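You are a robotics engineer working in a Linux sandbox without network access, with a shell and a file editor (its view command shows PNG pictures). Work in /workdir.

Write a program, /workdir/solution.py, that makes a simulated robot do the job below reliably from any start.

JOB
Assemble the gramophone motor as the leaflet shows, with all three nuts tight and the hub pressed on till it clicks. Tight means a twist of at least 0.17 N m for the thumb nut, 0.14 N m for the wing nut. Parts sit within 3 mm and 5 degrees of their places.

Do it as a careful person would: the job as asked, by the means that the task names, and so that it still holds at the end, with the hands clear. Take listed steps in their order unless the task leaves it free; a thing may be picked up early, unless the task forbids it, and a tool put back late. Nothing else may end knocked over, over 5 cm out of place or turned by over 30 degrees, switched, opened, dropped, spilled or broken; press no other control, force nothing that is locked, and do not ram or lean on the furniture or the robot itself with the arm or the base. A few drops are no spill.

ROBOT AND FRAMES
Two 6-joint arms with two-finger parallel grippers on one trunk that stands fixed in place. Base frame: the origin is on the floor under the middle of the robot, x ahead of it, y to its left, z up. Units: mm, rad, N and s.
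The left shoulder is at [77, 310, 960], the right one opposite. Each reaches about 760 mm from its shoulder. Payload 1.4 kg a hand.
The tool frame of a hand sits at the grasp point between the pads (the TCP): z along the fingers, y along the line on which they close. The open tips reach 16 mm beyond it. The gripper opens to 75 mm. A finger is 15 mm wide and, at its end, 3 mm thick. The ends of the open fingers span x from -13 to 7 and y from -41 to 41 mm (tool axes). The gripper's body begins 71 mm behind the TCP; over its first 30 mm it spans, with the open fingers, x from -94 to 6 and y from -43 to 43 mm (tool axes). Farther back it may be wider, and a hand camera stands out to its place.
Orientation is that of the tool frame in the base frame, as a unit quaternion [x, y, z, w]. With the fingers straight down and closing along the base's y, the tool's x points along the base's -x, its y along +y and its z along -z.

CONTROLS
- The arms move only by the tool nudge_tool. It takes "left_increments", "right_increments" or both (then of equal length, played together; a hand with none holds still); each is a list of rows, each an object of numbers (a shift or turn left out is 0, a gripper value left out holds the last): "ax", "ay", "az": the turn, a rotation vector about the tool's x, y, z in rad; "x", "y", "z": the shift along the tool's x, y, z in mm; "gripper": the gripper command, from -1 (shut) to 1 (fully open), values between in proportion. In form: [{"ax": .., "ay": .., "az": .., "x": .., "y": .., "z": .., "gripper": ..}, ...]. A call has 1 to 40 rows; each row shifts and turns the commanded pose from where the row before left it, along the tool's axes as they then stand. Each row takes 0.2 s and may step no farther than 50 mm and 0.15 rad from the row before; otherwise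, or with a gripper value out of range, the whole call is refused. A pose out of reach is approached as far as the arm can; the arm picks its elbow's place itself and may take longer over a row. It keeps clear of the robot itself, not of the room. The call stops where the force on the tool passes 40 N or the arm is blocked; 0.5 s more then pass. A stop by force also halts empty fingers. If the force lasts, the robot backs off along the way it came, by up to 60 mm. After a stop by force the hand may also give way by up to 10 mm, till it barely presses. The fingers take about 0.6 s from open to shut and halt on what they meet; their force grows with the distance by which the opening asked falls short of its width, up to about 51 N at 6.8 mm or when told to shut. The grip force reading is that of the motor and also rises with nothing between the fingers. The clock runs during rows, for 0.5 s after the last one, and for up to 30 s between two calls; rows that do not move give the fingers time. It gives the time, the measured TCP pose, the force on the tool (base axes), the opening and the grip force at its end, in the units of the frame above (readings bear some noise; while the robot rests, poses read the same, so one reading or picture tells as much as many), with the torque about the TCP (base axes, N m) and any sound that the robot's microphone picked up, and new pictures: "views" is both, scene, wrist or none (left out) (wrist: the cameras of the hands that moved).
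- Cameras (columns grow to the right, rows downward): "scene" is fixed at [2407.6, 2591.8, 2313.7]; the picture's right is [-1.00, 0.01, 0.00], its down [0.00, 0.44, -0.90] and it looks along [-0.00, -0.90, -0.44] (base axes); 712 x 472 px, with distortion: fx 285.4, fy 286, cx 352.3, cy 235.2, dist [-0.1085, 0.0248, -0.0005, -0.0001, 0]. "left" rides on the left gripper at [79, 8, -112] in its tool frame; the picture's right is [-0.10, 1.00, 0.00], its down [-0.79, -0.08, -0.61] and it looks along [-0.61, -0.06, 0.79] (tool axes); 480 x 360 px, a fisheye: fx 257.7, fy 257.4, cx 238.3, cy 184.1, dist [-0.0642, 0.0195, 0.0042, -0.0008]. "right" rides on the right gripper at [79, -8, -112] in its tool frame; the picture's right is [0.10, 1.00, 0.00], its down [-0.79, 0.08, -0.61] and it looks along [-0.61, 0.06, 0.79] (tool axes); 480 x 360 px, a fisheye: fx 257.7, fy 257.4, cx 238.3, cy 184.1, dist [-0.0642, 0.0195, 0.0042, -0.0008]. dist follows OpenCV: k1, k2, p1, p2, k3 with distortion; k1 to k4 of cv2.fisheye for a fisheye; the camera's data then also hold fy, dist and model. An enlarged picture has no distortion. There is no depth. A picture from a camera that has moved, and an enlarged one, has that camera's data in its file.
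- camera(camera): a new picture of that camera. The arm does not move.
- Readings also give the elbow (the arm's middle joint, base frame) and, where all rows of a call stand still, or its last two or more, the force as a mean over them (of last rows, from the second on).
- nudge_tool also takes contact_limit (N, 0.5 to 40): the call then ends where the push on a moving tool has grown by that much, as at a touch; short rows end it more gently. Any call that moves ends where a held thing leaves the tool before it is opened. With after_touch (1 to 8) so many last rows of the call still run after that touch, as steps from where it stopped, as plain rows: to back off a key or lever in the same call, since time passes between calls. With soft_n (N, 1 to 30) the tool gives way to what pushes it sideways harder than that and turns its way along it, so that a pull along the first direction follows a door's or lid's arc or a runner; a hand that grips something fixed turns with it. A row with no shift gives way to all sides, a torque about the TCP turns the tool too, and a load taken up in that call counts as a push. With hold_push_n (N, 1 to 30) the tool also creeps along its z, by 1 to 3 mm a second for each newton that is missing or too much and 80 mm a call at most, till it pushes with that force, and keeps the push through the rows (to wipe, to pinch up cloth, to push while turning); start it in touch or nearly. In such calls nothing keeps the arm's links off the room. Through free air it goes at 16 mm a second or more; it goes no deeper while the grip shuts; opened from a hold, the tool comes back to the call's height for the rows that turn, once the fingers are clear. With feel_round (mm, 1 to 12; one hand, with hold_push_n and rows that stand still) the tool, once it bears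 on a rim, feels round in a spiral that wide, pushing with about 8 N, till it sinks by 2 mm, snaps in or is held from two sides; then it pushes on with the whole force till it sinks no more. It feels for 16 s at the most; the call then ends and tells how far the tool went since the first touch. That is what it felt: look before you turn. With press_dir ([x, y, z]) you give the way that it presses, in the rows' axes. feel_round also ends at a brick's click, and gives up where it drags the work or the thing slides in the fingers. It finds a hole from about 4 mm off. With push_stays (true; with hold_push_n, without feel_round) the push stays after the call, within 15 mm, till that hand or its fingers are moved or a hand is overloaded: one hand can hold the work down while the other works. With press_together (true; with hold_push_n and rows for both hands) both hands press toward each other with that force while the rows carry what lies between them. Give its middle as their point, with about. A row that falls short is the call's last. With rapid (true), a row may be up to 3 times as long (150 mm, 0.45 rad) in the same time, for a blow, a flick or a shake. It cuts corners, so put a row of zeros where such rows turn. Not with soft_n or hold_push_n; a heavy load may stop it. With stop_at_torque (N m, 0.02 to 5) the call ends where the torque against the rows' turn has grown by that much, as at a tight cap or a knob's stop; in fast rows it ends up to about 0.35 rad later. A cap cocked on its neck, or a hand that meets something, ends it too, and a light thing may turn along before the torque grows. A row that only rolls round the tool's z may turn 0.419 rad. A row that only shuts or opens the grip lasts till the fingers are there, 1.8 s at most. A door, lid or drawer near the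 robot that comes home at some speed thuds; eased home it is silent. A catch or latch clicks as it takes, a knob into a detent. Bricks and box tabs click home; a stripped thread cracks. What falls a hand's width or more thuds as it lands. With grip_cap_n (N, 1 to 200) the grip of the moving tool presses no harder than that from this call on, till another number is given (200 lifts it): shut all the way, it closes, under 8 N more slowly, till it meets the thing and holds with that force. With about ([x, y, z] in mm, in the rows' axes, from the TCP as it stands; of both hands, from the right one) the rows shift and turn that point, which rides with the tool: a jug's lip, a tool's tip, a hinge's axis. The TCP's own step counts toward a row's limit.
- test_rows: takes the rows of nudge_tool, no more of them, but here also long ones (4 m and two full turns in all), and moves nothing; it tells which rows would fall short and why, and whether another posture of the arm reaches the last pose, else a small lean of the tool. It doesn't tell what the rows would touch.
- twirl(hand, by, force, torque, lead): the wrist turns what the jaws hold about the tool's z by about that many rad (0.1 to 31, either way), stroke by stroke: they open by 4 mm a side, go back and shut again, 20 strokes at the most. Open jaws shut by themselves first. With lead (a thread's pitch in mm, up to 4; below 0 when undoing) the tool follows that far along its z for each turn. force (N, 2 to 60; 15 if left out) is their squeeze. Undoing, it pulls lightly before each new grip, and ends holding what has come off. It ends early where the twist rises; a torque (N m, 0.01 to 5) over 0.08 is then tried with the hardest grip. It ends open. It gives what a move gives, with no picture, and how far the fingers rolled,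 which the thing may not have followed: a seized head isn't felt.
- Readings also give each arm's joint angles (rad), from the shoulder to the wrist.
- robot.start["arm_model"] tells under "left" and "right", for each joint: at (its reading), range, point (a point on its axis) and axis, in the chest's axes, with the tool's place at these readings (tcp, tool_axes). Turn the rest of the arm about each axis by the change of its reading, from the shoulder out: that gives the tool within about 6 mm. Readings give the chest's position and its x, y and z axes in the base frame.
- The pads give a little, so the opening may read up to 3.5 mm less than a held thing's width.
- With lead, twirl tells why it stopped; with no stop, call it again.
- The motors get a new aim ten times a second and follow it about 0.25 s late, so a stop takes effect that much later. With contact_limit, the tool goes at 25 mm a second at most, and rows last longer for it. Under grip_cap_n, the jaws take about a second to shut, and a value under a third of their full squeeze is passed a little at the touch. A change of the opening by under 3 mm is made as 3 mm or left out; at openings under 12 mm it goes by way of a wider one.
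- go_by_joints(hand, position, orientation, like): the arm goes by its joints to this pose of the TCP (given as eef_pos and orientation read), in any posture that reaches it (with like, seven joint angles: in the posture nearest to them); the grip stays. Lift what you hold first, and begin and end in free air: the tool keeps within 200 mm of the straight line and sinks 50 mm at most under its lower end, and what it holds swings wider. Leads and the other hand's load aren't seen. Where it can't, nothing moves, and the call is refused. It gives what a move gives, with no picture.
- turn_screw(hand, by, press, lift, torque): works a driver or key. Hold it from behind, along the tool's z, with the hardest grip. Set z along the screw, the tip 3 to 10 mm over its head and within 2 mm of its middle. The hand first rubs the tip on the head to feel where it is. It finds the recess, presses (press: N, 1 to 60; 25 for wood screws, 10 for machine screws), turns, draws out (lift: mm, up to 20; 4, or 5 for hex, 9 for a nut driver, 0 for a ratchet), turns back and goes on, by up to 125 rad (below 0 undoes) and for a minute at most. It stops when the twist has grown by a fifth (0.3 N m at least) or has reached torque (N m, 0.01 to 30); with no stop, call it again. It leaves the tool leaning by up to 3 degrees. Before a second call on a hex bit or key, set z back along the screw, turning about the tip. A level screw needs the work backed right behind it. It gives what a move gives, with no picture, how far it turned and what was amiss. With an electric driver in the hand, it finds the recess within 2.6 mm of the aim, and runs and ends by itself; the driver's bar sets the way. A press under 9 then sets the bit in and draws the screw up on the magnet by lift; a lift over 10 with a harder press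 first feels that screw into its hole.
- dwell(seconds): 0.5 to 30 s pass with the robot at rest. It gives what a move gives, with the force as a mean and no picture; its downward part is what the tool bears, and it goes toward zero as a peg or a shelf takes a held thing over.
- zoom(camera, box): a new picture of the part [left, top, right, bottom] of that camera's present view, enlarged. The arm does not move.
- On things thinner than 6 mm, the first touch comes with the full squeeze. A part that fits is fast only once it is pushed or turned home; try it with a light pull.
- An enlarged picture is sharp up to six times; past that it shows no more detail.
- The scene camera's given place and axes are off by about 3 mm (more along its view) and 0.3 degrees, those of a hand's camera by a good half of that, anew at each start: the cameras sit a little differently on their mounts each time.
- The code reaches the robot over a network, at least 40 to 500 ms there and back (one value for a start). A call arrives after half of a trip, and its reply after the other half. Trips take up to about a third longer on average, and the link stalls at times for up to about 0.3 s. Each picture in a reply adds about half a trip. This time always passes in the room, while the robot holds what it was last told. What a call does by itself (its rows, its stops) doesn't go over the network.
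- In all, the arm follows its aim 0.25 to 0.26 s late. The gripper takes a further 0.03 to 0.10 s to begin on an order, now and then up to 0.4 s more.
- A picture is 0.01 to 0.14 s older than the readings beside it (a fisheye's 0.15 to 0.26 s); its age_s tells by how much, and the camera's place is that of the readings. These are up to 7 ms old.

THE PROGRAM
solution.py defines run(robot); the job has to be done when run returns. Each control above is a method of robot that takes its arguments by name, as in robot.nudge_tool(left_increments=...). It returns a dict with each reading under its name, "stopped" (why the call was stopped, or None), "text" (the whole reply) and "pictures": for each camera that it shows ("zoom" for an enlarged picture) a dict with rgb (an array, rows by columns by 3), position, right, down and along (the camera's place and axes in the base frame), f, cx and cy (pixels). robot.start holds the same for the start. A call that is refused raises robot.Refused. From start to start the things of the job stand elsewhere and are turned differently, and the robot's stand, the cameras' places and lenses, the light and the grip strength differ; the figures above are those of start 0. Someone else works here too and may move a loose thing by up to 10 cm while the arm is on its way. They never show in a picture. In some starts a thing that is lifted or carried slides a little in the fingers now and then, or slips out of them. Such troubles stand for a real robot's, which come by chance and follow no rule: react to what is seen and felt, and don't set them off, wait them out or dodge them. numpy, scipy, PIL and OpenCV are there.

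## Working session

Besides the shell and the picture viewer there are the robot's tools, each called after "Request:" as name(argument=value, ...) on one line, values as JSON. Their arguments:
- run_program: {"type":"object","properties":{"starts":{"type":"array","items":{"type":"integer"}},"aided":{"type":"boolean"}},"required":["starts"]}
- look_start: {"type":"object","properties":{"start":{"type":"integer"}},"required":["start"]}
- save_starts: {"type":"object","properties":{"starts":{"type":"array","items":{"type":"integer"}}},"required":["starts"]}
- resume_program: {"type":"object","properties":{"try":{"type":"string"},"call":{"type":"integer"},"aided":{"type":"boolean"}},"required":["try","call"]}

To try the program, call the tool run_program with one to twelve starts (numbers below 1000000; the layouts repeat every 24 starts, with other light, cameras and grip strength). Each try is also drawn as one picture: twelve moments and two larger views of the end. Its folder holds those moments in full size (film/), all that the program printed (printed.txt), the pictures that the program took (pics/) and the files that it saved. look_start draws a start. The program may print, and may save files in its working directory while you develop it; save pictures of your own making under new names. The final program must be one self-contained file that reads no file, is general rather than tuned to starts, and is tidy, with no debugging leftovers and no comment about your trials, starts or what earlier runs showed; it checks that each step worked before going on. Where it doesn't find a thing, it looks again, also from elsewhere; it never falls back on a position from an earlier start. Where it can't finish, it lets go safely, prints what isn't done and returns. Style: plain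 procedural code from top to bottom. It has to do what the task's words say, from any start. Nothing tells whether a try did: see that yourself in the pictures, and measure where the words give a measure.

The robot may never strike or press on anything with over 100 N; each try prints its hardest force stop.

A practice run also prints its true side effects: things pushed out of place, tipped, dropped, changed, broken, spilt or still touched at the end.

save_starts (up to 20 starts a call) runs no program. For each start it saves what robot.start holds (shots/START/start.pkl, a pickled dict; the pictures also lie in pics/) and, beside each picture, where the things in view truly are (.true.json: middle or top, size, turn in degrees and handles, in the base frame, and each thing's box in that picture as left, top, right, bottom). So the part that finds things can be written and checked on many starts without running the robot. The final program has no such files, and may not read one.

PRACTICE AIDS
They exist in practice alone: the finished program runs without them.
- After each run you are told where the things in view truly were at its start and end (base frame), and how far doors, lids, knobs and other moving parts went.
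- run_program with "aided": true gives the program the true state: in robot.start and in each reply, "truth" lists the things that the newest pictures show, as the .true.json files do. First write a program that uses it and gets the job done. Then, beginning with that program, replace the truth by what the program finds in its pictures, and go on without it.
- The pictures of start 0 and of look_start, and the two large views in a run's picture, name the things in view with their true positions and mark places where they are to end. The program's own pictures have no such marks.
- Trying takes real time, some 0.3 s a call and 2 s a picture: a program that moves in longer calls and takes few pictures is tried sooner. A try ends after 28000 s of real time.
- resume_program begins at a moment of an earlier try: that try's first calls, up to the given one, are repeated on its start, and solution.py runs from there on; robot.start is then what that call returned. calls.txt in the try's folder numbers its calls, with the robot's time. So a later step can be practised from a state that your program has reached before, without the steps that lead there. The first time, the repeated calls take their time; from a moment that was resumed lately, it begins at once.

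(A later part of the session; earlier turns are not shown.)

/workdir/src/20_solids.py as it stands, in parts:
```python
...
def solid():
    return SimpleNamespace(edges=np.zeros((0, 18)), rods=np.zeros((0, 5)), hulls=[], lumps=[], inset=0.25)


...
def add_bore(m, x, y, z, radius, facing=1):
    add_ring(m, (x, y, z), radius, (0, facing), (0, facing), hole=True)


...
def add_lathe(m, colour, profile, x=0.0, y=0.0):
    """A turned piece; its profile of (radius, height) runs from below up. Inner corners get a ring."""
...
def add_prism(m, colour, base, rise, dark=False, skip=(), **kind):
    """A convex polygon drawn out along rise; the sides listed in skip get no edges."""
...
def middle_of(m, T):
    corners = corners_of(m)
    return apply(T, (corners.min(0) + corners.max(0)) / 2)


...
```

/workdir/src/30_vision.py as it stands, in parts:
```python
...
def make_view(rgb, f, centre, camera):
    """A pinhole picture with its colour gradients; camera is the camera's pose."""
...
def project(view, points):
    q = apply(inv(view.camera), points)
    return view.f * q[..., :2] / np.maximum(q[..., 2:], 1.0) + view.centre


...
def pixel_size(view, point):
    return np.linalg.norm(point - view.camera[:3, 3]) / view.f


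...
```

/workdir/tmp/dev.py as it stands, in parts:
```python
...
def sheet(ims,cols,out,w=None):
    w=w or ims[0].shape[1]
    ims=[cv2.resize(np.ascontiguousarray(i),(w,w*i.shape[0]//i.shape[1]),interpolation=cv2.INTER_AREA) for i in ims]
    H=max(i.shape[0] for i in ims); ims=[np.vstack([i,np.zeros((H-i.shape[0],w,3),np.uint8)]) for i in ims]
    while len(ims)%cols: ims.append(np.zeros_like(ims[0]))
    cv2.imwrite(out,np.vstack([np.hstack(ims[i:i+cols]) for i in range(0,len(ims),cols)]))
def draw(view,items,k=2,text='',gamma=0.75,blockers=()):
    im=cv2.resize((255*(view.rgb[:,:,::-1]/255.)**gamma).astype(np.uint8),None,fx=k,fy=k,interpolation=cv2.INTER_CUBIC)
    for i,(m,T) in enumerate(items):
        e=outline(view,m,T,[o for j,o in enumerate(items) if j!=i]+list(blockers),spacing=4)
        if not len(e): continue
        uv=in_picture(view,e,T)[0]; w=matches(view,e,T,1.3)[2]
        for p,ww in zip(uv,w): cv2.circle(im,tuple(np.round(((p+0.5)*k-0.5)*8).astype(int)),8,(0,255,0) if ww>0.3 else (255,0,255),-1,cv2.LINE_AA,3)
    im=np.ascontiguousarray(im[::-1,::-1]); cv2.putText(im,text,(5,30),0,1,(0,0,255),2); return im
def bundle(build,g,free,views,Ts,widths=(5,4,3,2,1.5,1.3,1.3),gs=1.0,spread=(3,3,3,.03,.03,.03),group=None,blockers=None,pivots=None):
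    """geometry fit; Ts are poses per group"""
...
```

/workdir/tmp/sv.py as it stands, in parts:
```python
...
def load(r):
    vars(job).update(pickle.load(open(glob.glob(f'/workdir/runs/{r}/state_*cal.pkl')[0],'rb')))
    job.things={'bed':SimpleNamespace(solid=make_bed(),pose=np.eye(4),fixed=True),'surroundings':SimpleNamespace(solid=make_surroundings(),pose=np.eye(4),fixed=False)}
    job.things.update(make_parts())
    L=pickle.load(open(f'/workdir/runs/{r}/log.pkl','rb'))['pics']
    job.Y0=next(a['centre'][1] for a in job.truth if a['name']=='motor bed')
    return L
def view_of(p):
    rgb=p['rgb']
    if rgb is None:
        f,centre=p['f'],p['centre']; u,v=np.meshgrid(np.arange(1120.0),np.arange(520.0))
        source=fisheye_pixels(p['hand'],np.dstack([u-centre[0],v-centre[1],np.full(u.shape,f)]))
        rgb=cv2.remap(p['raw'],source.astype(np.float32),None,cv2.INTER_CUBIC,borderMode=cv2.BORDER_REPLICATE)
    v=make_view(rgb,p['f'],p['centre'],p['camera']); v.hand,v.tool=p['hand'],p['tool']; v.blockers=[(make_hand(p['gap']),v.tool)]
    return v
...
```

```bash
cd /workdir; cat src/exp14.py src/exp16.py src/exp17.py src/exp18.py src/exp19.py; python3 tmp/lay.py; cat tmp/plan2.py
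```

```text
def stroke(hand, axis, angle, drop, push=0.0, step=0.145, **o):
    T = tool_pose(hand); n = int(np.ceil(abs(angle) / step))
    poses = [twist(np.r_[0, 0, -drop * s, 0, 0, angle * s], axis) @ T for s in (np.arange(n) + 1) / n]
    glide(hand, [T] + poses, **o)
def run(robot):
    restore(Spy(robot), STATE)
    try:
        refresh_parts()
        n='left thumb nut'; th=job.things[n]; maps=reliefs(n); hand='left'
        picks = ways_to_hold(n, same_poses(th.pose, th.turns), 45, 12, maps)
        yaw=bearing(hand, th.seat[:3,3])+80*DEG
        puts = ways_to_hold(n, [th.seat@spin(yaw)], th.rise + 14, 8, maps)
        mv=best_move(n,{k:v for k,v in picks.items() if k[0]==hand and k[2]==3},puts)
        say(mv.cost, heading(mv.start)/DEG, heading(mv.goal)/DEG)
        if not take(n,mv): say('take failed',gap_of(mv.hand)); return
        job.mv=mv; checkpoint('held')
        seat=mv.goal
        travel(hand, shift(0, 0, th.rise + 14) @ seat @ inv(job.held.pose))
        refit_held()
        bed = bed_offset(hand, seat[:3, 3] + th.rise * UP)
        steer(hand, shift(0, 0, th.rise + 9) @ bed @ seat @ inv(job.held.pose), gain=0.8)
        bed = bed_offset(hand, seat[:3, 3] + th.rise * UP, bed)
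        goal=bed @ seat @ inv(job.held.pose)
        touch_down(goal, th.rise)
        say('height', height_over(hand, goal))
        refit_held(); bed_offset(hand, seat[:3, 3] + th.rise * UP, bed)
        job.goal=goal; checkpoint('touched')
        axis=(bed@seat)[:3,3]
        for i in range(4):
            T=tool_pose(hand)
            glide(hand,[twist(np.r_[0,0,0,0,0,-0.17*s],axis)@T for s in (1,2,3,4)],push=1.0)
            say('height', height_over(hand, goal), 'foot', apply(tool_pose(hand), job.held.pose[:3,3]), 'slack', slack(hand), job.reading[hand+'_wrist_torque'], job.reading['text'][:300])
        refit_held(); bed_offset(hand, seat[:3, 3] + th.rise * UP, bed)
        checkpoint('turned')
    finally:
        dump()
def truth_of(word, near):
    t = DEV.last.get('truth'); t = t['things'] if isinstance(t, dict) else t
    c = [x for x in t if word in x['name']]
    return min(c, key=lambda x: np.linalg.norm(np.array(x['centre'])[:2] - near)) if c else None
def tq(h):
    q=reading_joints(h); lag=DEV.aim-q
    extra={k:v for k,v in job.reading.items() if not k.startswith(('left','right','chest')) and k not in('text','pictures','truth','clock')}
    return f"tq {job.reading[h+'_wrist_torque']} lag {lag/DEG} q6 {q[5]/DEG:.1f} gap {gap_of(h)} grip {job.reading[h+'_gripper_force']} {extra}"
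def play(hand, steps, **o):
    rows=[]; A=job.aims[hand]
    for s in steps:
        if np.ndim(s)==0: rows.append({'gripper': float(np.clip(2*s/FULL_GAP-1,-1,1))})
        else: s=within_limits(hand,s); rows.append(row_between(A,s)); A=s
    note_reading(job.robot.nudge_tool(**{hand+'_increments':rows},**o)); DEV.aim=backward(hand,A)
    job.aims[hand]=job.read_poses[hand] if job.reading['stopped'] else A
    return job.reading['stopped']
def run(robot):
    restore(Spy(robot), STATE)
    try:
        refresh_parts()
        n='left thumb nut'; th=job.things[n]; hand='left'
        G=inv(job.held.pose); mid=bearing(hand, th.seat[:3,3]); job.held=None
        z=91.0
        at=lambda a,z: shift(-1,100.8,z-1.5)@spin(mid+a)@G
        now=lambda: wrap(heading(tool_pose(hand)@inv(G))-mid)
        def arc(a,b,z0,z1,step=0.38):
            k=int(np.ceil(abs(b-a)/step)); return [aim_for(hand,at(x,y)) for x,y in zip(np.linspace(a,b,k+1),np.linspace(z0,z1,k+1))][1:]
        H=105*DEG
        for s in range(13):
            back=arc(now(),H,z,z)
            stop=play(hand,[31]+back+[back[-1]],rapid=True,grip_cap_n=12)
            say('back', mm_deg(miss_of(hand, at(H,z))))
            stop=play(hand,[0]+arc(H,-H,z,z-0.6),rapid=True,stop_at_torque=0.1)
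            z-=0.55
            say('turned', now()/DEG, mm_deg(miss_of(hand, at(now(),z))), tq(hand))
            look(hand, th.seat[:3,3], 50); t=truth_of('thumb nut',[465,65]); say(t['centre'],t['yaw'],t['tilt'])
            if stop and t['centre'][2]<846.5: break
        job.G,job.mid,job.z=G,mid,z
        checkpoint('seated')
    finally:
        dump()
def truth_of(word, near):
    t = DEV.last.get('truth'); t = t['things'] if isinstance(t, dict) else t
    c = [x for x in t if word in x['name']]
    return min(c, key=lambda x: np.linalg.norm(np.array(x['centre'])[:2] - near)) if c else None
def tq(h):
    q=reading_joints(h); lag=DEV.aim-q
    extra={k:v for k,v in job.reading.items() if not k.startswith(('left','right','chest')) and k not in('text','pictures','truth','clock')}
    return f"tq {job.reading[h+'_wrist_torque']} lag {lag/DEG} q6 {q[5]/DEG:.1f} gap {gap_of(h)} grip {job.reading[h+'_gripper_force']} {extra}"
def play(hand, steps, **o):
    rows=[]; A=job.aims[hand]
    for s in steps:
        if np.ndim(s)==0: rows.append({'gripper': float(np.clip(2*s/FULL_GAP-1,-1,1))})
        else: s=within_limits(hand,s); rows.append(row_between(A,s)); A=s
    note_reading(job.robot.nudge_tool(**{hand+'_increments':rows},**o)); DEV.aim=backward(hand,A)
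    job.aims[hand]=job.read_poses[hand] if job.reading['stopped'] else A
    return job.reading['stopped']
def run(robot):
    restore(Spy(robot), STATE)
    try:
        n='left thumb nut'; th=job.things[n]; hand='left'
        G,mid=job.G,job.mid
        at=lambda a,z: shift(0,100.3,z)@spin(mid+a)@G
        now=lambda: wrap(heading(tool_pose(hand)@inv(G))-mid)
        play(hand,[31],grip_cap_n=200)
        glide(hand,[at(-20*DEG,87),at(0,87)]); steer(hand,at(0,86.5))
        play(hand,[0]); A=job.aims[hand]; piv=apply(job.read_poses[hand]@inv(tool_pose(hand)),(0,100.3,90))
        for d in (0,1,2,3,4,6,8,11,14,18,22,27,32,40):
            play(hand,[twist(np.r_[0,0,0,0,0,-d*DEG],piv)@A])
            s=tq(hand).replace("'head pan, tilt': [0.072, 0.998]",'')
            look(hand, th.seat[:3,3], 50); t=truth_of('thumb nut',[465,65]); say(d,s,t['yaw'],t['centre'])
    finally:
        dump()
def truth_of(word, near):
    t = DEV.last.get('truth'); t = t['things'] if isinstance(t, dict) else t
    c = [x for x in t if word in x['name']]
    return min(c, key=lambda x: np.linalg.norm(np.array(x['centre'])[:2] - near)) if c else None
def tq(h):
    q=reading_joints(h); lag=DEV.aim-q
    extra={k:v for k,v in job.reading.items() if not k.startswith(('left','right','chest')) and k not in('text','pictures','truth','clock')}
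    return f"tq {job.reading[h+'_wrist_torque']} lag {lag/DEG} q6 {q[5]/DEG:.1f} gap {gap_of(h)} grip {job.reading[h+'_gripper_force']} {extra}"
def play(hand, steps, **o):
    rows=[]; A=job.aims[hand]
    for s in steps:
        if np.ndim(s)==0: rows.append({'gripper': float(np.clip(2*s/FULL_GAP-1,-1,1))})
        else: s=within_limits(hand,s); rows.append(row_between(A,s)); A=s
    note_reading(job.robot.nudge_tool(**{hand+'_increments':rows},**o)); DEV.aim=backward(hand,A)
    job.aims[hand]=job.read_poses[hand] if job.reading['stopped'] else A
    return job.reading['stopped']
def run(robot):
    restore(Spy(robot), STATE)
    try:
        refresh_parts()
        th=job.things['left thumb nut']; th.pose=th.seat; th.fixed=True; hand='left'
        play(hand,[33],grip_cap_n=200)
        glide(hand,[shift(0,0,45)@tool_pose(hand)],stride=10)
        job.things['pawl'].pose=pose(rot([0,0,31*DEG]),job.things['pawl'].pose[:3,3])@shift(-7.5,0,0)
        for n in ('pawl','ratchet','hub'):
          th=job.things[n]
          for k in range(3):
            mv=plan_move(n)
            if mv is None: say('NO MOVE',n); return
            say('=====',n,mv.hand,'cost %.2f'%mv.cost,'staging' if mv.rest is not None else '','yaw',round(heading(mv.start)/DEG),round(heading(mv.goal)/DEG),'lean',angle_between(mv.grip[:3,2],-UP)/DEG)
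            if not take(n,mv): say('take failed',gap_of(mv.hand)); return
            if mv.rest is not None: set_down(n,mv.goal); let_go(mv.rest); continue
            job.mv=mv; checkpoint('held')
            if n=='hub': break
            if not put(n,mv.goal): say('put failed'); checkpoint('fail'); refit_held(); bed_offset(mv.hand,mv.goal[:3,3]); return
            let_go(mv.goal); refit(mv.hand,n,3); th.pose=mv.goal; th.fixed=True; checkpoint(n.replace(' ','_')); break
        hand=mv.hand; seat=mv.goal
        travel(hand, shift(0, 0, th.rise + 14) @ seat @ inv(job.held.pose))
        refit_held()
        bed = bed_offset(hand, seat[:3, 3] + th.rise * UP)
        steer(hand, shift(0, 0, th.rise + 9) @ bed @ seat @ inv(job.held.pose), gain=0.8)
        bed = bed_offset(hand, seat[:3, 3] + th.rise * UP, bed)
        goal=bed @ seat @ inv(job.held.pose)
        touch_down(goal, th.rise); job.goal=goal; checkpoint('hubtouch')
        for push in (2,4,7,10,14,18,22,26):
            T=level_with(hand,goal)
            send(hand, steps_between(job.aims[hand], aim_for(hand, T, push), 6))
            say(push, mm_deg(miss_of(hand,goal)), F(hand), job.reading['text'].split('head pan')[1][20:])
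            look(hand, seat[:3,3], 90); say(truth_of('hub',[465,-66]))
            if 'click' in job.reading['text']: break
    finally:
        dump()
def run(robot):
    begin(Spy(robot)); data=[]
    tr={}
    def note():
        t = DEV.last.get('truth') if DEV.last else robot.start['truth']; t = t['things'] if isinstance(t, dict) else t
        for x in t: tr[(x['name'],round(x['centre'][0]/8),round(x['centre'][1]/8))]=x
        return t
    note()
    try:
        for hand,spots in (('left',[(-110,220),(10,270),(170,280),(140,80),(-110,30)]),('right',[(65,-260),(-110,-230),(-110,-30)])):
            calibrate(hand)
            for x,y in spots:
                look_over(hand,x,y)
                v=wide_look(hand); raw=DEV.last['pictures'][hand]['rgb']; t=note()
                say('lookout',x,y,'cam',v.camera[:3,3],'lean',angle_between(v.tool[:3,2],-UP)/DEG)
                DEV.pics[-1].update(tag='wide',raw=raw,rgb=None,spot=(x,y)); w=len(DEV.pics)-1
                Y0=next(a['centre'][1] for a in tr.values() if a['name']=='motor bed')
                for a in t:
                    if not any(k in a['name'] for k in ('barrel','ratchet','hub','nut','pawl')): continue
                    p=np.array(a['centre'])-[465,Y0,752]
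                    if np.hypot(p[0]-x,p[1]-y)<150 and in_sight(v,p[None])[0]:
                        look(hand,p,110); DEV.pics[-1].update(tag='part',truth=a,p=p,wide=w)
                if (x,y) in ((10,270),(65,-260)): look(hand,np.array([x,y,20.]),300); DEV.pics[-1].update(tag='big',spot=(x,y))
        job.truth=list(tr.values()); checkpoint('cal')
    finally:
        DEV.pics=[p for p in DEV.pics if p.get('tag') in('wide','part','big')]; dump()
0 sprinel[570,165,768]y-90t0 motorge[475,233,771]y-90t0 pawlwl[348,209,757]y122t0 ratchel[692,223,744]y-110t0 thumbut[395,201,759]y89t0 thumbut[331,-186,759]y10t0 wingut[340,34,760]y-109t90 turntub[622,67,768]y104t0 pegbrd[530,-295,767]y-90t0
1 sprinel[664,239,756]y113t0 motorge[475,233,771]y-90t0 pawlwl[361,141,757]y121t0 ratchel[558,176,756]y27t0 thumbut[344,-198,759]y-60t0 thumbut[367,208,759]y-106t0 wingut[314,-77,750]y-179t90 turntub[615,6,768]y-164t0 pegbrd[530,-295,767]y-90t0
2 sprinel[623,223,768]y45t0 motorge[475,183,771]y-90t0 pawlwl[341,-14,757]y74t0 ratchel[593,44,756]y-95t0 thumbut[411,-416,759]y-180t0 thumbut[411,-297,759]y-51t0 wingut[391,87,760]y-32t90 turntub[594,-62,768]y-126t0 motored[465,-85,804]y-90t0 repaird[475,-85,746]y-90t0
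3 sprinel[570,165,768]y-90t0 motorge[475,233,771]y-90t0 pawlwl[438,-280,757]y161t0 ratchel[700,216,744]y127t0 thumbut[413,145,759]y-148t0 thumbut[337,160,759]y165t0 wingut[396,262,760]y-128t90 turntub[555,301,768]y-33t0 pegbrd[530,-295,767]y-90t0
4 sprinel[651,140,763]y-109t12 motorge[475,133,771]y-90t0 pawlwl[341,-98,757]y-80t0 ratchel[542,34,756]y171t0 thumbut[422,-470,759]y100t0 thumbut[398,-413,759]y-27t0 wingut[390,159,760]y77t90 turntub[587,-78,768]y28t0 motored[465,-135,804]y-90t0
5 sprinel[570,115,768]y-90t0 motorge[475,183,771]y-90t0 pawlwl[311,-9,745]y88t0 ratchel[537,218,756]y5t0 thumbut[372,134,759]y75t0 thumbut[328,-47,759]y124t0 wingut[352,-225,760]y-26t90 turntub[594,-11,768]y95t0 pegbrd[530,-345,767]y-90t0
6 sprinel[574,250,768]y-11t0 motorge[475,283,771]y-90t0 pawlwl[311,13,743]y-77t90 ratchel[689,275,744]y91t0 thumbut[367,-255,759]y0t0 thumbut[313,177,750]y157t33 wingut[371,99,760]y-80t90 turntub[581,164,768]y-78t0 motored[465,15,804]y-90t0 repaird[475,15,746]y-90t0
7 sprinel[599,173,768]y8t0 motorge[475,233,771]y-90t0 pawlwl[316,19,745]y81t90 ratchel[699,238,744]y111t0 thumbut[364,135,759]y-159t0 thumbut[409,-283,759]y-120t0 wingut[406,175,760]y-2t90 turntub[590,2,768]y57t0 motored[465,-35,804]y-90t0
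8 sprinel[570,165,768]y-90t0 motorge[475,233,771]y-90t0 pawlwl[404,189,757]y-29t0 ratchel[555,300,756]y-121t0 thumbut[430,-353,759]y-115t0 thumbut[296,-253,747]y25t180 wingut[339,1,760]y-144t90 turntub[620,66,768]y-178t0 motored[465,-35,804]y-90t0
9 sprinel[570,165,768]y-90t0 motorge[475,233,771]y-90t0 pawlwl[370,135,757]y3t0 ratchel[745,270,744]y108t0 thumbut[395,-352,759]y158t0 thumbut[314,136,750]y12t32 wingut[354,-177,760]y-125t90 turntub[613,49,768]y-24t0 motored[465,-35,804]y-90t0
10 sprinel[601,170,768]y150t0 motorge[475,233,771]y-90t0 pawlwl[311,-188,745]y-146t0 ratchel[583,294,756]y17t0 thumbut[355,-186,759]y-142t0 thumbut[412,-356,759]y-109t0 wingut[309,-39,749]y-161t90 turntub[604,36,768]y-109t0 motored[465,-35,804]y-90t0
11 sprinel[668,274,756]y92t0 motorge[475,283,771]y-90t0 pawlwl[368,199,757]y100t0 ratchel[549,207,756]y25t0 thumbut[375,57,759]y-71t0 thumbut[326,10,759]y-167t0 wingut[361,279,760]y102t90 turntub[640,350,756]y-4t0 motored[465,15,804]y-90t0
12 sprinel[651,207,763]y138t12 motorge[475,183,771]y-90t0 pawlwl[333,-203,757]y134t0 ratchel[548,140,756]y-134t0 thumbut[399,-323,759]y-12t0 thumbut[388,-277,759]y-153t0 wingut[315,105,750]y3t89 turntub[621,5,768]y-75t0 pegbrd[530,-345,767]y-90t0
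13 sprinel[572,185,768]y44t0 motorge[475,233,771]y-90t0 pawlwl[378,-245,757]y-55t0 ratchel[601,26,756]y115t0 thumbut[412,253,759]y-28t0 thumbut[431,-284,759]y-73t0 wingut[353,182,760]y145t90 turntub[645,306,756]y-58t0 pegbrd[530,-295,767]y-90t0
14 sprinel[570,215,768]y-90t0 motorge[475,283,771]y-90t0 pawlwl[407,170,757]y56t0 ratchel[682,262,744]y86t0 thumbut[350,-122,759]y-19t0 thumbut[414,220,759]y35t0 wingut[345,18,760]y-109t90 turntub[588,30,768]y-84t0 pegbrd[530,-245,767]y-90t0
15 sprinel[668,251,756]y-97t0 motorge[475,233,771]y-90t0 pawlwl[375,-289,757]y180t0 ratchel[552,182,756]y90t0 thumbut[336,-157,759]y122t0 thumbut[427,-237,759]y9t0 wingut[331,-85,760]y65t90 turntub[604,-1,768]y-159t0 motored[465,-35,804]y-90t0
16 sprinel[596,240,768]y-122t0 motorge[475,333,771]y-90t0 pawlwl[397,393,757]y65t0 ratchel[619,396,756]y178t0 thumbut[334,-94,759]y97t0 thumbut[339,-198,759]y9t0 wingut[532,445,760]y-100t90 turntub[589,134,768]y-173t0 motored[465,65,804]y-90t0
17 sprinel[585,179,768]y77t0 motorge[475,233,771]y-90t0 pawlwl[311,-191,745]y150t0 ratchel[638,296,751]y2t23 thumbut[313,-70,749]y165t28 thumbut[315,-113,751]y21t51 wingut[332,-27,760]y-164t90 turntub[575,65,768]y-90t0 motored[465,-35,804]y-90t0
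18 sprinel[570,251,768]y135t0 motorge[475,333,771]y-90t0 pawlwl[341,-26,757]y169t0 ratchel[623,359,756]y-59t0 thumbut[384,243,759]y156t0 thumbut[364,-216,759]y149t0 wingut[352,143,760]y-11t90 turntub[616,149,768]y69t0 motored[465,65,804]y-90t0 repaird[475,65,746]y-90t0
19 sprinel[586,156,768]y-80t0 motorge[475,233,771]y-90t0 pawlwl[413,137,757]y-8t0 ratchel[598,298,756]y-13t0 thumbut[314,-82,750]y16t30 thumbut[334,-274,759]y6t0 wingut[403,188,760]y157t90 turntub[583,7,768]y178t0 motored[465,-35,804]y-90t0
20 sprinel[570,115,768]y-90t0 motorge[475,183,771]y-90t0 pawlwl[416,-367,757]y-180t0 ratchel[717,190,744]y-26t0 thumbut[326,-57,759]y-62t0 thumbut[390,87,759]y-85t0 wingut[318,-295,750]y136t74 turntub[572,-25,768]y-169t0 pegbrd[530,-345,767]y-90t0
21 sprinel[577,148,768]y17t0 motorge[475,233,771]y-90t0 pawlwl[310,-72,745]y-99t0 ratchel[576,282,756]y28t0 thumbut[412,-250,759]y44t0 thumbut[358,-280,759]y156t0 wingut[291,-177,747]y82t122 turntub[620,32,768]y-77t0 motored[465,-35,804]y-90t0
22 sprinel[582,112,768]y129t0 motorge[475,233,771]y-90t0 pawlwl[314,-244,743]y-71t90 ratchel[637,235,751]y-139t24 thumbut[312,-23,747]y-179t0 thumbut[410,-259,759]y-45t0 wingut[314,87,750]y-151t99 turntub[609,-11,768]y138t0 motored[465,-35,804]y-90t0
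23 sprinel[582,178,768]y2t0 motorge[475,233,771]y-90t0 pawlwl[311,0,745]y76t0 ratchel[565,255,756]y-90t0 thumbut[381,-217,759]y80t0 thumbut[376,128,759]y-50t0 wingut[344,-171,760]y175t90 turntub[580,34,768]y-15t0 motored[465,-35,804]y-90t0 repaird[475,-35,746]y-90t0
24 sprinel[570,165,768]y-90t0 motorge[475,233,771]y-90t0 pawlwl[348,209,757]y122t0 ratchel[692,223,744]y-110t0 thumbut[395,201,759]y89t0 thumbut[331,-186,759]y10t0 wingut[340,34,760]y-109t90 turntub[622,67,768]y104t0 pegbrd[530,-295,767]y-90t0
25 sprinel[664,239,756]y113t0 motorge[475,233,771]y-90t0 pawlwl[361,141,757]y121t0 ratchel[558,176,756]y27t0 thumbut[344,-198,759]y-60t0 thumbut[367,208,759]y-106t0 wingut[314,-77,750]y-179t90 turntub[615,6,768]y-164t0 pegbrd[530,-295,767]y-90t0
exec(open('/workdir/tmp/dev.py').read())
S=pickle.load(open('/workdir/runs/009_start1/state_0038_cal.pkl','rb'))
PEGS={'left pillar':(-40,60),'right pillar':(-40,0),'second wheel':(40,75),'governor':(40,-5),'spindle':(40,-75),'brake':(-35,-65)}
NAMES={'spring barrel':'barrel','pawl':'pawl','ratchet wheel':'ratchet','wing nut':'wing nut','turntable hub':'hub','motor bridge':'bridge'}
def setup(s):
    vars(job).update(pickle.loads(pickle.dumps(S)))
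    T=json.load(open(f'/workdir/shots/{s}/pics/000_left.true.json'))['things']
    Y0=[t for t in T if t['name']=='motor bridge'][0]['centre'][1]-268; O=np.array([465,Y0,752])
    job.first_guess=shift(0,-35-Y0,0)@job.first_guess; job.sights=[]; job.bases={h:arm_base(h,estimate(h)) for h in HANDS}
    job.things.update(make_parts()); job.things['surroundings'].solid=make_surroundings(); P=shift(65,-260,0)
    job.things['peg board']=SimpleNamespace(solid=make_peg_board(),pose=P,fixed=False)
    for n,p in PEGS.items(): job.things[n].pose=P@shift(*p,8)
    nuts=sorted([t for t in T if t['name']=='thumb nut'],key=lambda t:-t['centre'][1])
    for t in T:
        n=NAMES.get(t['name']) or (['left thumb nut','right thumb nut'][nuts.index(t)] if t in nuts else None)
        if not n: continue
        th=job.things[n]; tilt=t['tilt']*DEG; c=np.array(t['centre'])-O
        if n=='wing nut': R=spin((t['yaw']+90)*DEG)@pose(rot([0,tilt,0]))
        elif n=='pawl': R=spin((t['yaw']-90)*DEG)@pose(rot([tilt,0,0]))
        elif n=='bridge': R=np.eye(4)
        else: R=pose(rot([0,tilt*np.sign(c[0]),0]))
        R=pose(p=c-middle_of(th.solid,R))@R
        if n!='bridge': R=shift(0,0,-clearance(relief([(make_surroundings(),np.eye(4))],0),apply(R,np.vstack([corners_of(th.solid),th.solid.edges[::3,POINT]*[.9,.9,1]])))if tilt else 0)@R
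        th.pose=R
    return Y0
if __name__=='__main__':
  for s in map(int,sys.argv[1:]):
    Y0=setup(s); out=[]; t=time.time()
    for n in make_parts():
        th=job.things[n]; txt=n.replace('left ','L').replace('right ','R')[:6]
        for k in range(5):
            mv=plan_move(n)
            if mv is None: txt+=' NONE'; break
            lean=lambda T: round(np.degrees(np.arctan2(-(T@mv.grip)[2,0],-(T@mv.grip)[2,2])))
            txt+=f' {mv.hand[0]}{mv.cost:.1f}({lean(mv.start)},{lean(mv.goal)})' if (mv.cost>2.5 or k) else ''
            if mv.rest is None: break
            th.pose=mv.rest
        if ' ' in txt[6:] or '(' in txt or 'NONE' in txt: out.append(txt)
        th.pose=th.seat; th.fixed=True
    print(s,Y0,f'{time.time()-t:.0f}s',' | '.join(out),flush=True)
```

```bash
cd /workdir; cat > tmp/g7.py <<'EOF'
exec(open('/workdir/tmp/s11.py').read().split("if __name__")[0])
WP=pickle.load(open('tmp/wp.pkl','rb'))
print({k:[(r,i) for r,i,T in v] for k,v in WP.items()})
def bpawl(g):
    m = solid()
    add_lathe(m, 'dark', [(0, 0), (g['r'], 0), (g['r'], g['h']), (0, g['h'])])
    add_prism(m, 'dark', [(3.2, g['a'], 0), (g['bx'], g['by'], 0), (g['cx'], g['cy'], 0), (3.2, g['d'], 0)], (0, 0, g['h']), skip=(3,))
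    add_bore(m, 0, 0, g['h'], g['b']); add_bore(m, 0, 0, 0, g['b'], facing=-1)
    return m
def bwing(g):
    m = solid()
    add_lathe(m, 'steel', [(0, 0), (g['r'], 0), (g['r'], g['h']), (0, g['h'])])
    add_bore(m, 0, 0, g['h'], g['b']); add_bore(m, 0, 0, 0, g['b'], facing=-1)
    wing = [(7.6, g['z0']), (g['y1'], g['z1']), (g['y2'], g['z2']), (g['y3'], g['z3']), (g['y4'], g['z4']), (g['y5'], g['z5']), (7.6, g['z6'])]
    for side in (1, -1):
        add_prism(m, 'steel', [(-g['t'], side * y, z) for y, z in wing], (2*g['t'], 0, 0), skip=(6,))
    return m
V={}
for k,lst in WP.items():
    V[k]=[]
    for r,i,T in lst:
        L=load(r); V[k].append((view_of(L[i]),T,f'{r[9:]}:{i}'))
def crop(v,m,T,text,mm=30,dots=True):
    k=6; c=project(v,middle_of(m,T)); h=int(mm/pixel_size(v,middle_of(m,T)))
    u0,v0=int(max(0,c[0]-h)),int(max(0,c[1]-h))
    w=make_view(v.rgb[v0:v0+2*h,u0:u0+2*h].copy(),v.f,v.centre-(u0,v0),v.camera); w.blockers=v.blockers
    return draw(w,[(m,T)] if dots else [],3,text)
if __name__=='__main__':
    g=dict(r=8,h=11.4,b=4.5,z0=2.3,y1=20.3,z1=8.6,y2=21.3,z2=11,y3=21.3,z3=19,y4=19.5,z4=21,y5=13.2,z5=21,z6=11.9,t=2)
    vs,Ts,tx=zip(*V['wing nut'])
    g,Ts=bundle(bwing,g,[k for k in g if k!='r'],vs,Ts,spread=(3,3,3,.1,.1,.1),gs=1.5)
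    sheet([crop(v,bwing(g),T,t,27) for v,T,t in zip(vs,Ts,tx)],3,'tmp/g7w.png',520)
    g=dict(r=5.45,h=10,b=2.5,a=-3.7,bx=20.5,by=-2,cx=18.2,cy=3.05,d=4.4)
    vs,Ts,tx=zip(*V['pawl'])
    g,Ts=bundle(bpawl,g,[k for k in g if k not in('r','a')],vs,Ts,spread=(3,3,3,.1,.1,.1),gs=1.5)
    sheet([crop(v,bpawl(g),T,t,19) for v,T,t in zip(vs,Ts,tx)],3,'tmp/g7p.png',520)
EOF
python3 tmp/g7.py
```

```text
{'wing nut': [('030_start17', 12), ('030_start17', 21), ('030_start22', 1), ('030_start22', 12), ('031_start4', 1), ('031_start4', 4), ('031_start16', 8)], 'pawl': [('030_start17', 16), ('030_start17', 18), ('030_start22', 17), ('031_start4', 13), ('031_start4', 21), ('031_start16', 1), ('031_start16', 3)]}
h=11.54(0.07) b=4.17(0.09) z0=2.32(0.07) y1=19.79(0.27) z1=8.46(0.16) y2=20.86(0.11) z2=10.03(0.27) y3=20.89(0.10) z3=18.58(0.19) y4=18.67(0.20) z4=21.02(0.12) y5=12.48(0.11) z5=20.44(0.12) z6=12.08(0.15) t=1.97(0.07) score 0.6
h=9.92(0.11) b=2.45(0.05) bx=20.79(0.11) by=-1.62(0.44) cx=18.79(0.14) cy=3.34(0.38) d=4.50(0.10) score 0.74
```

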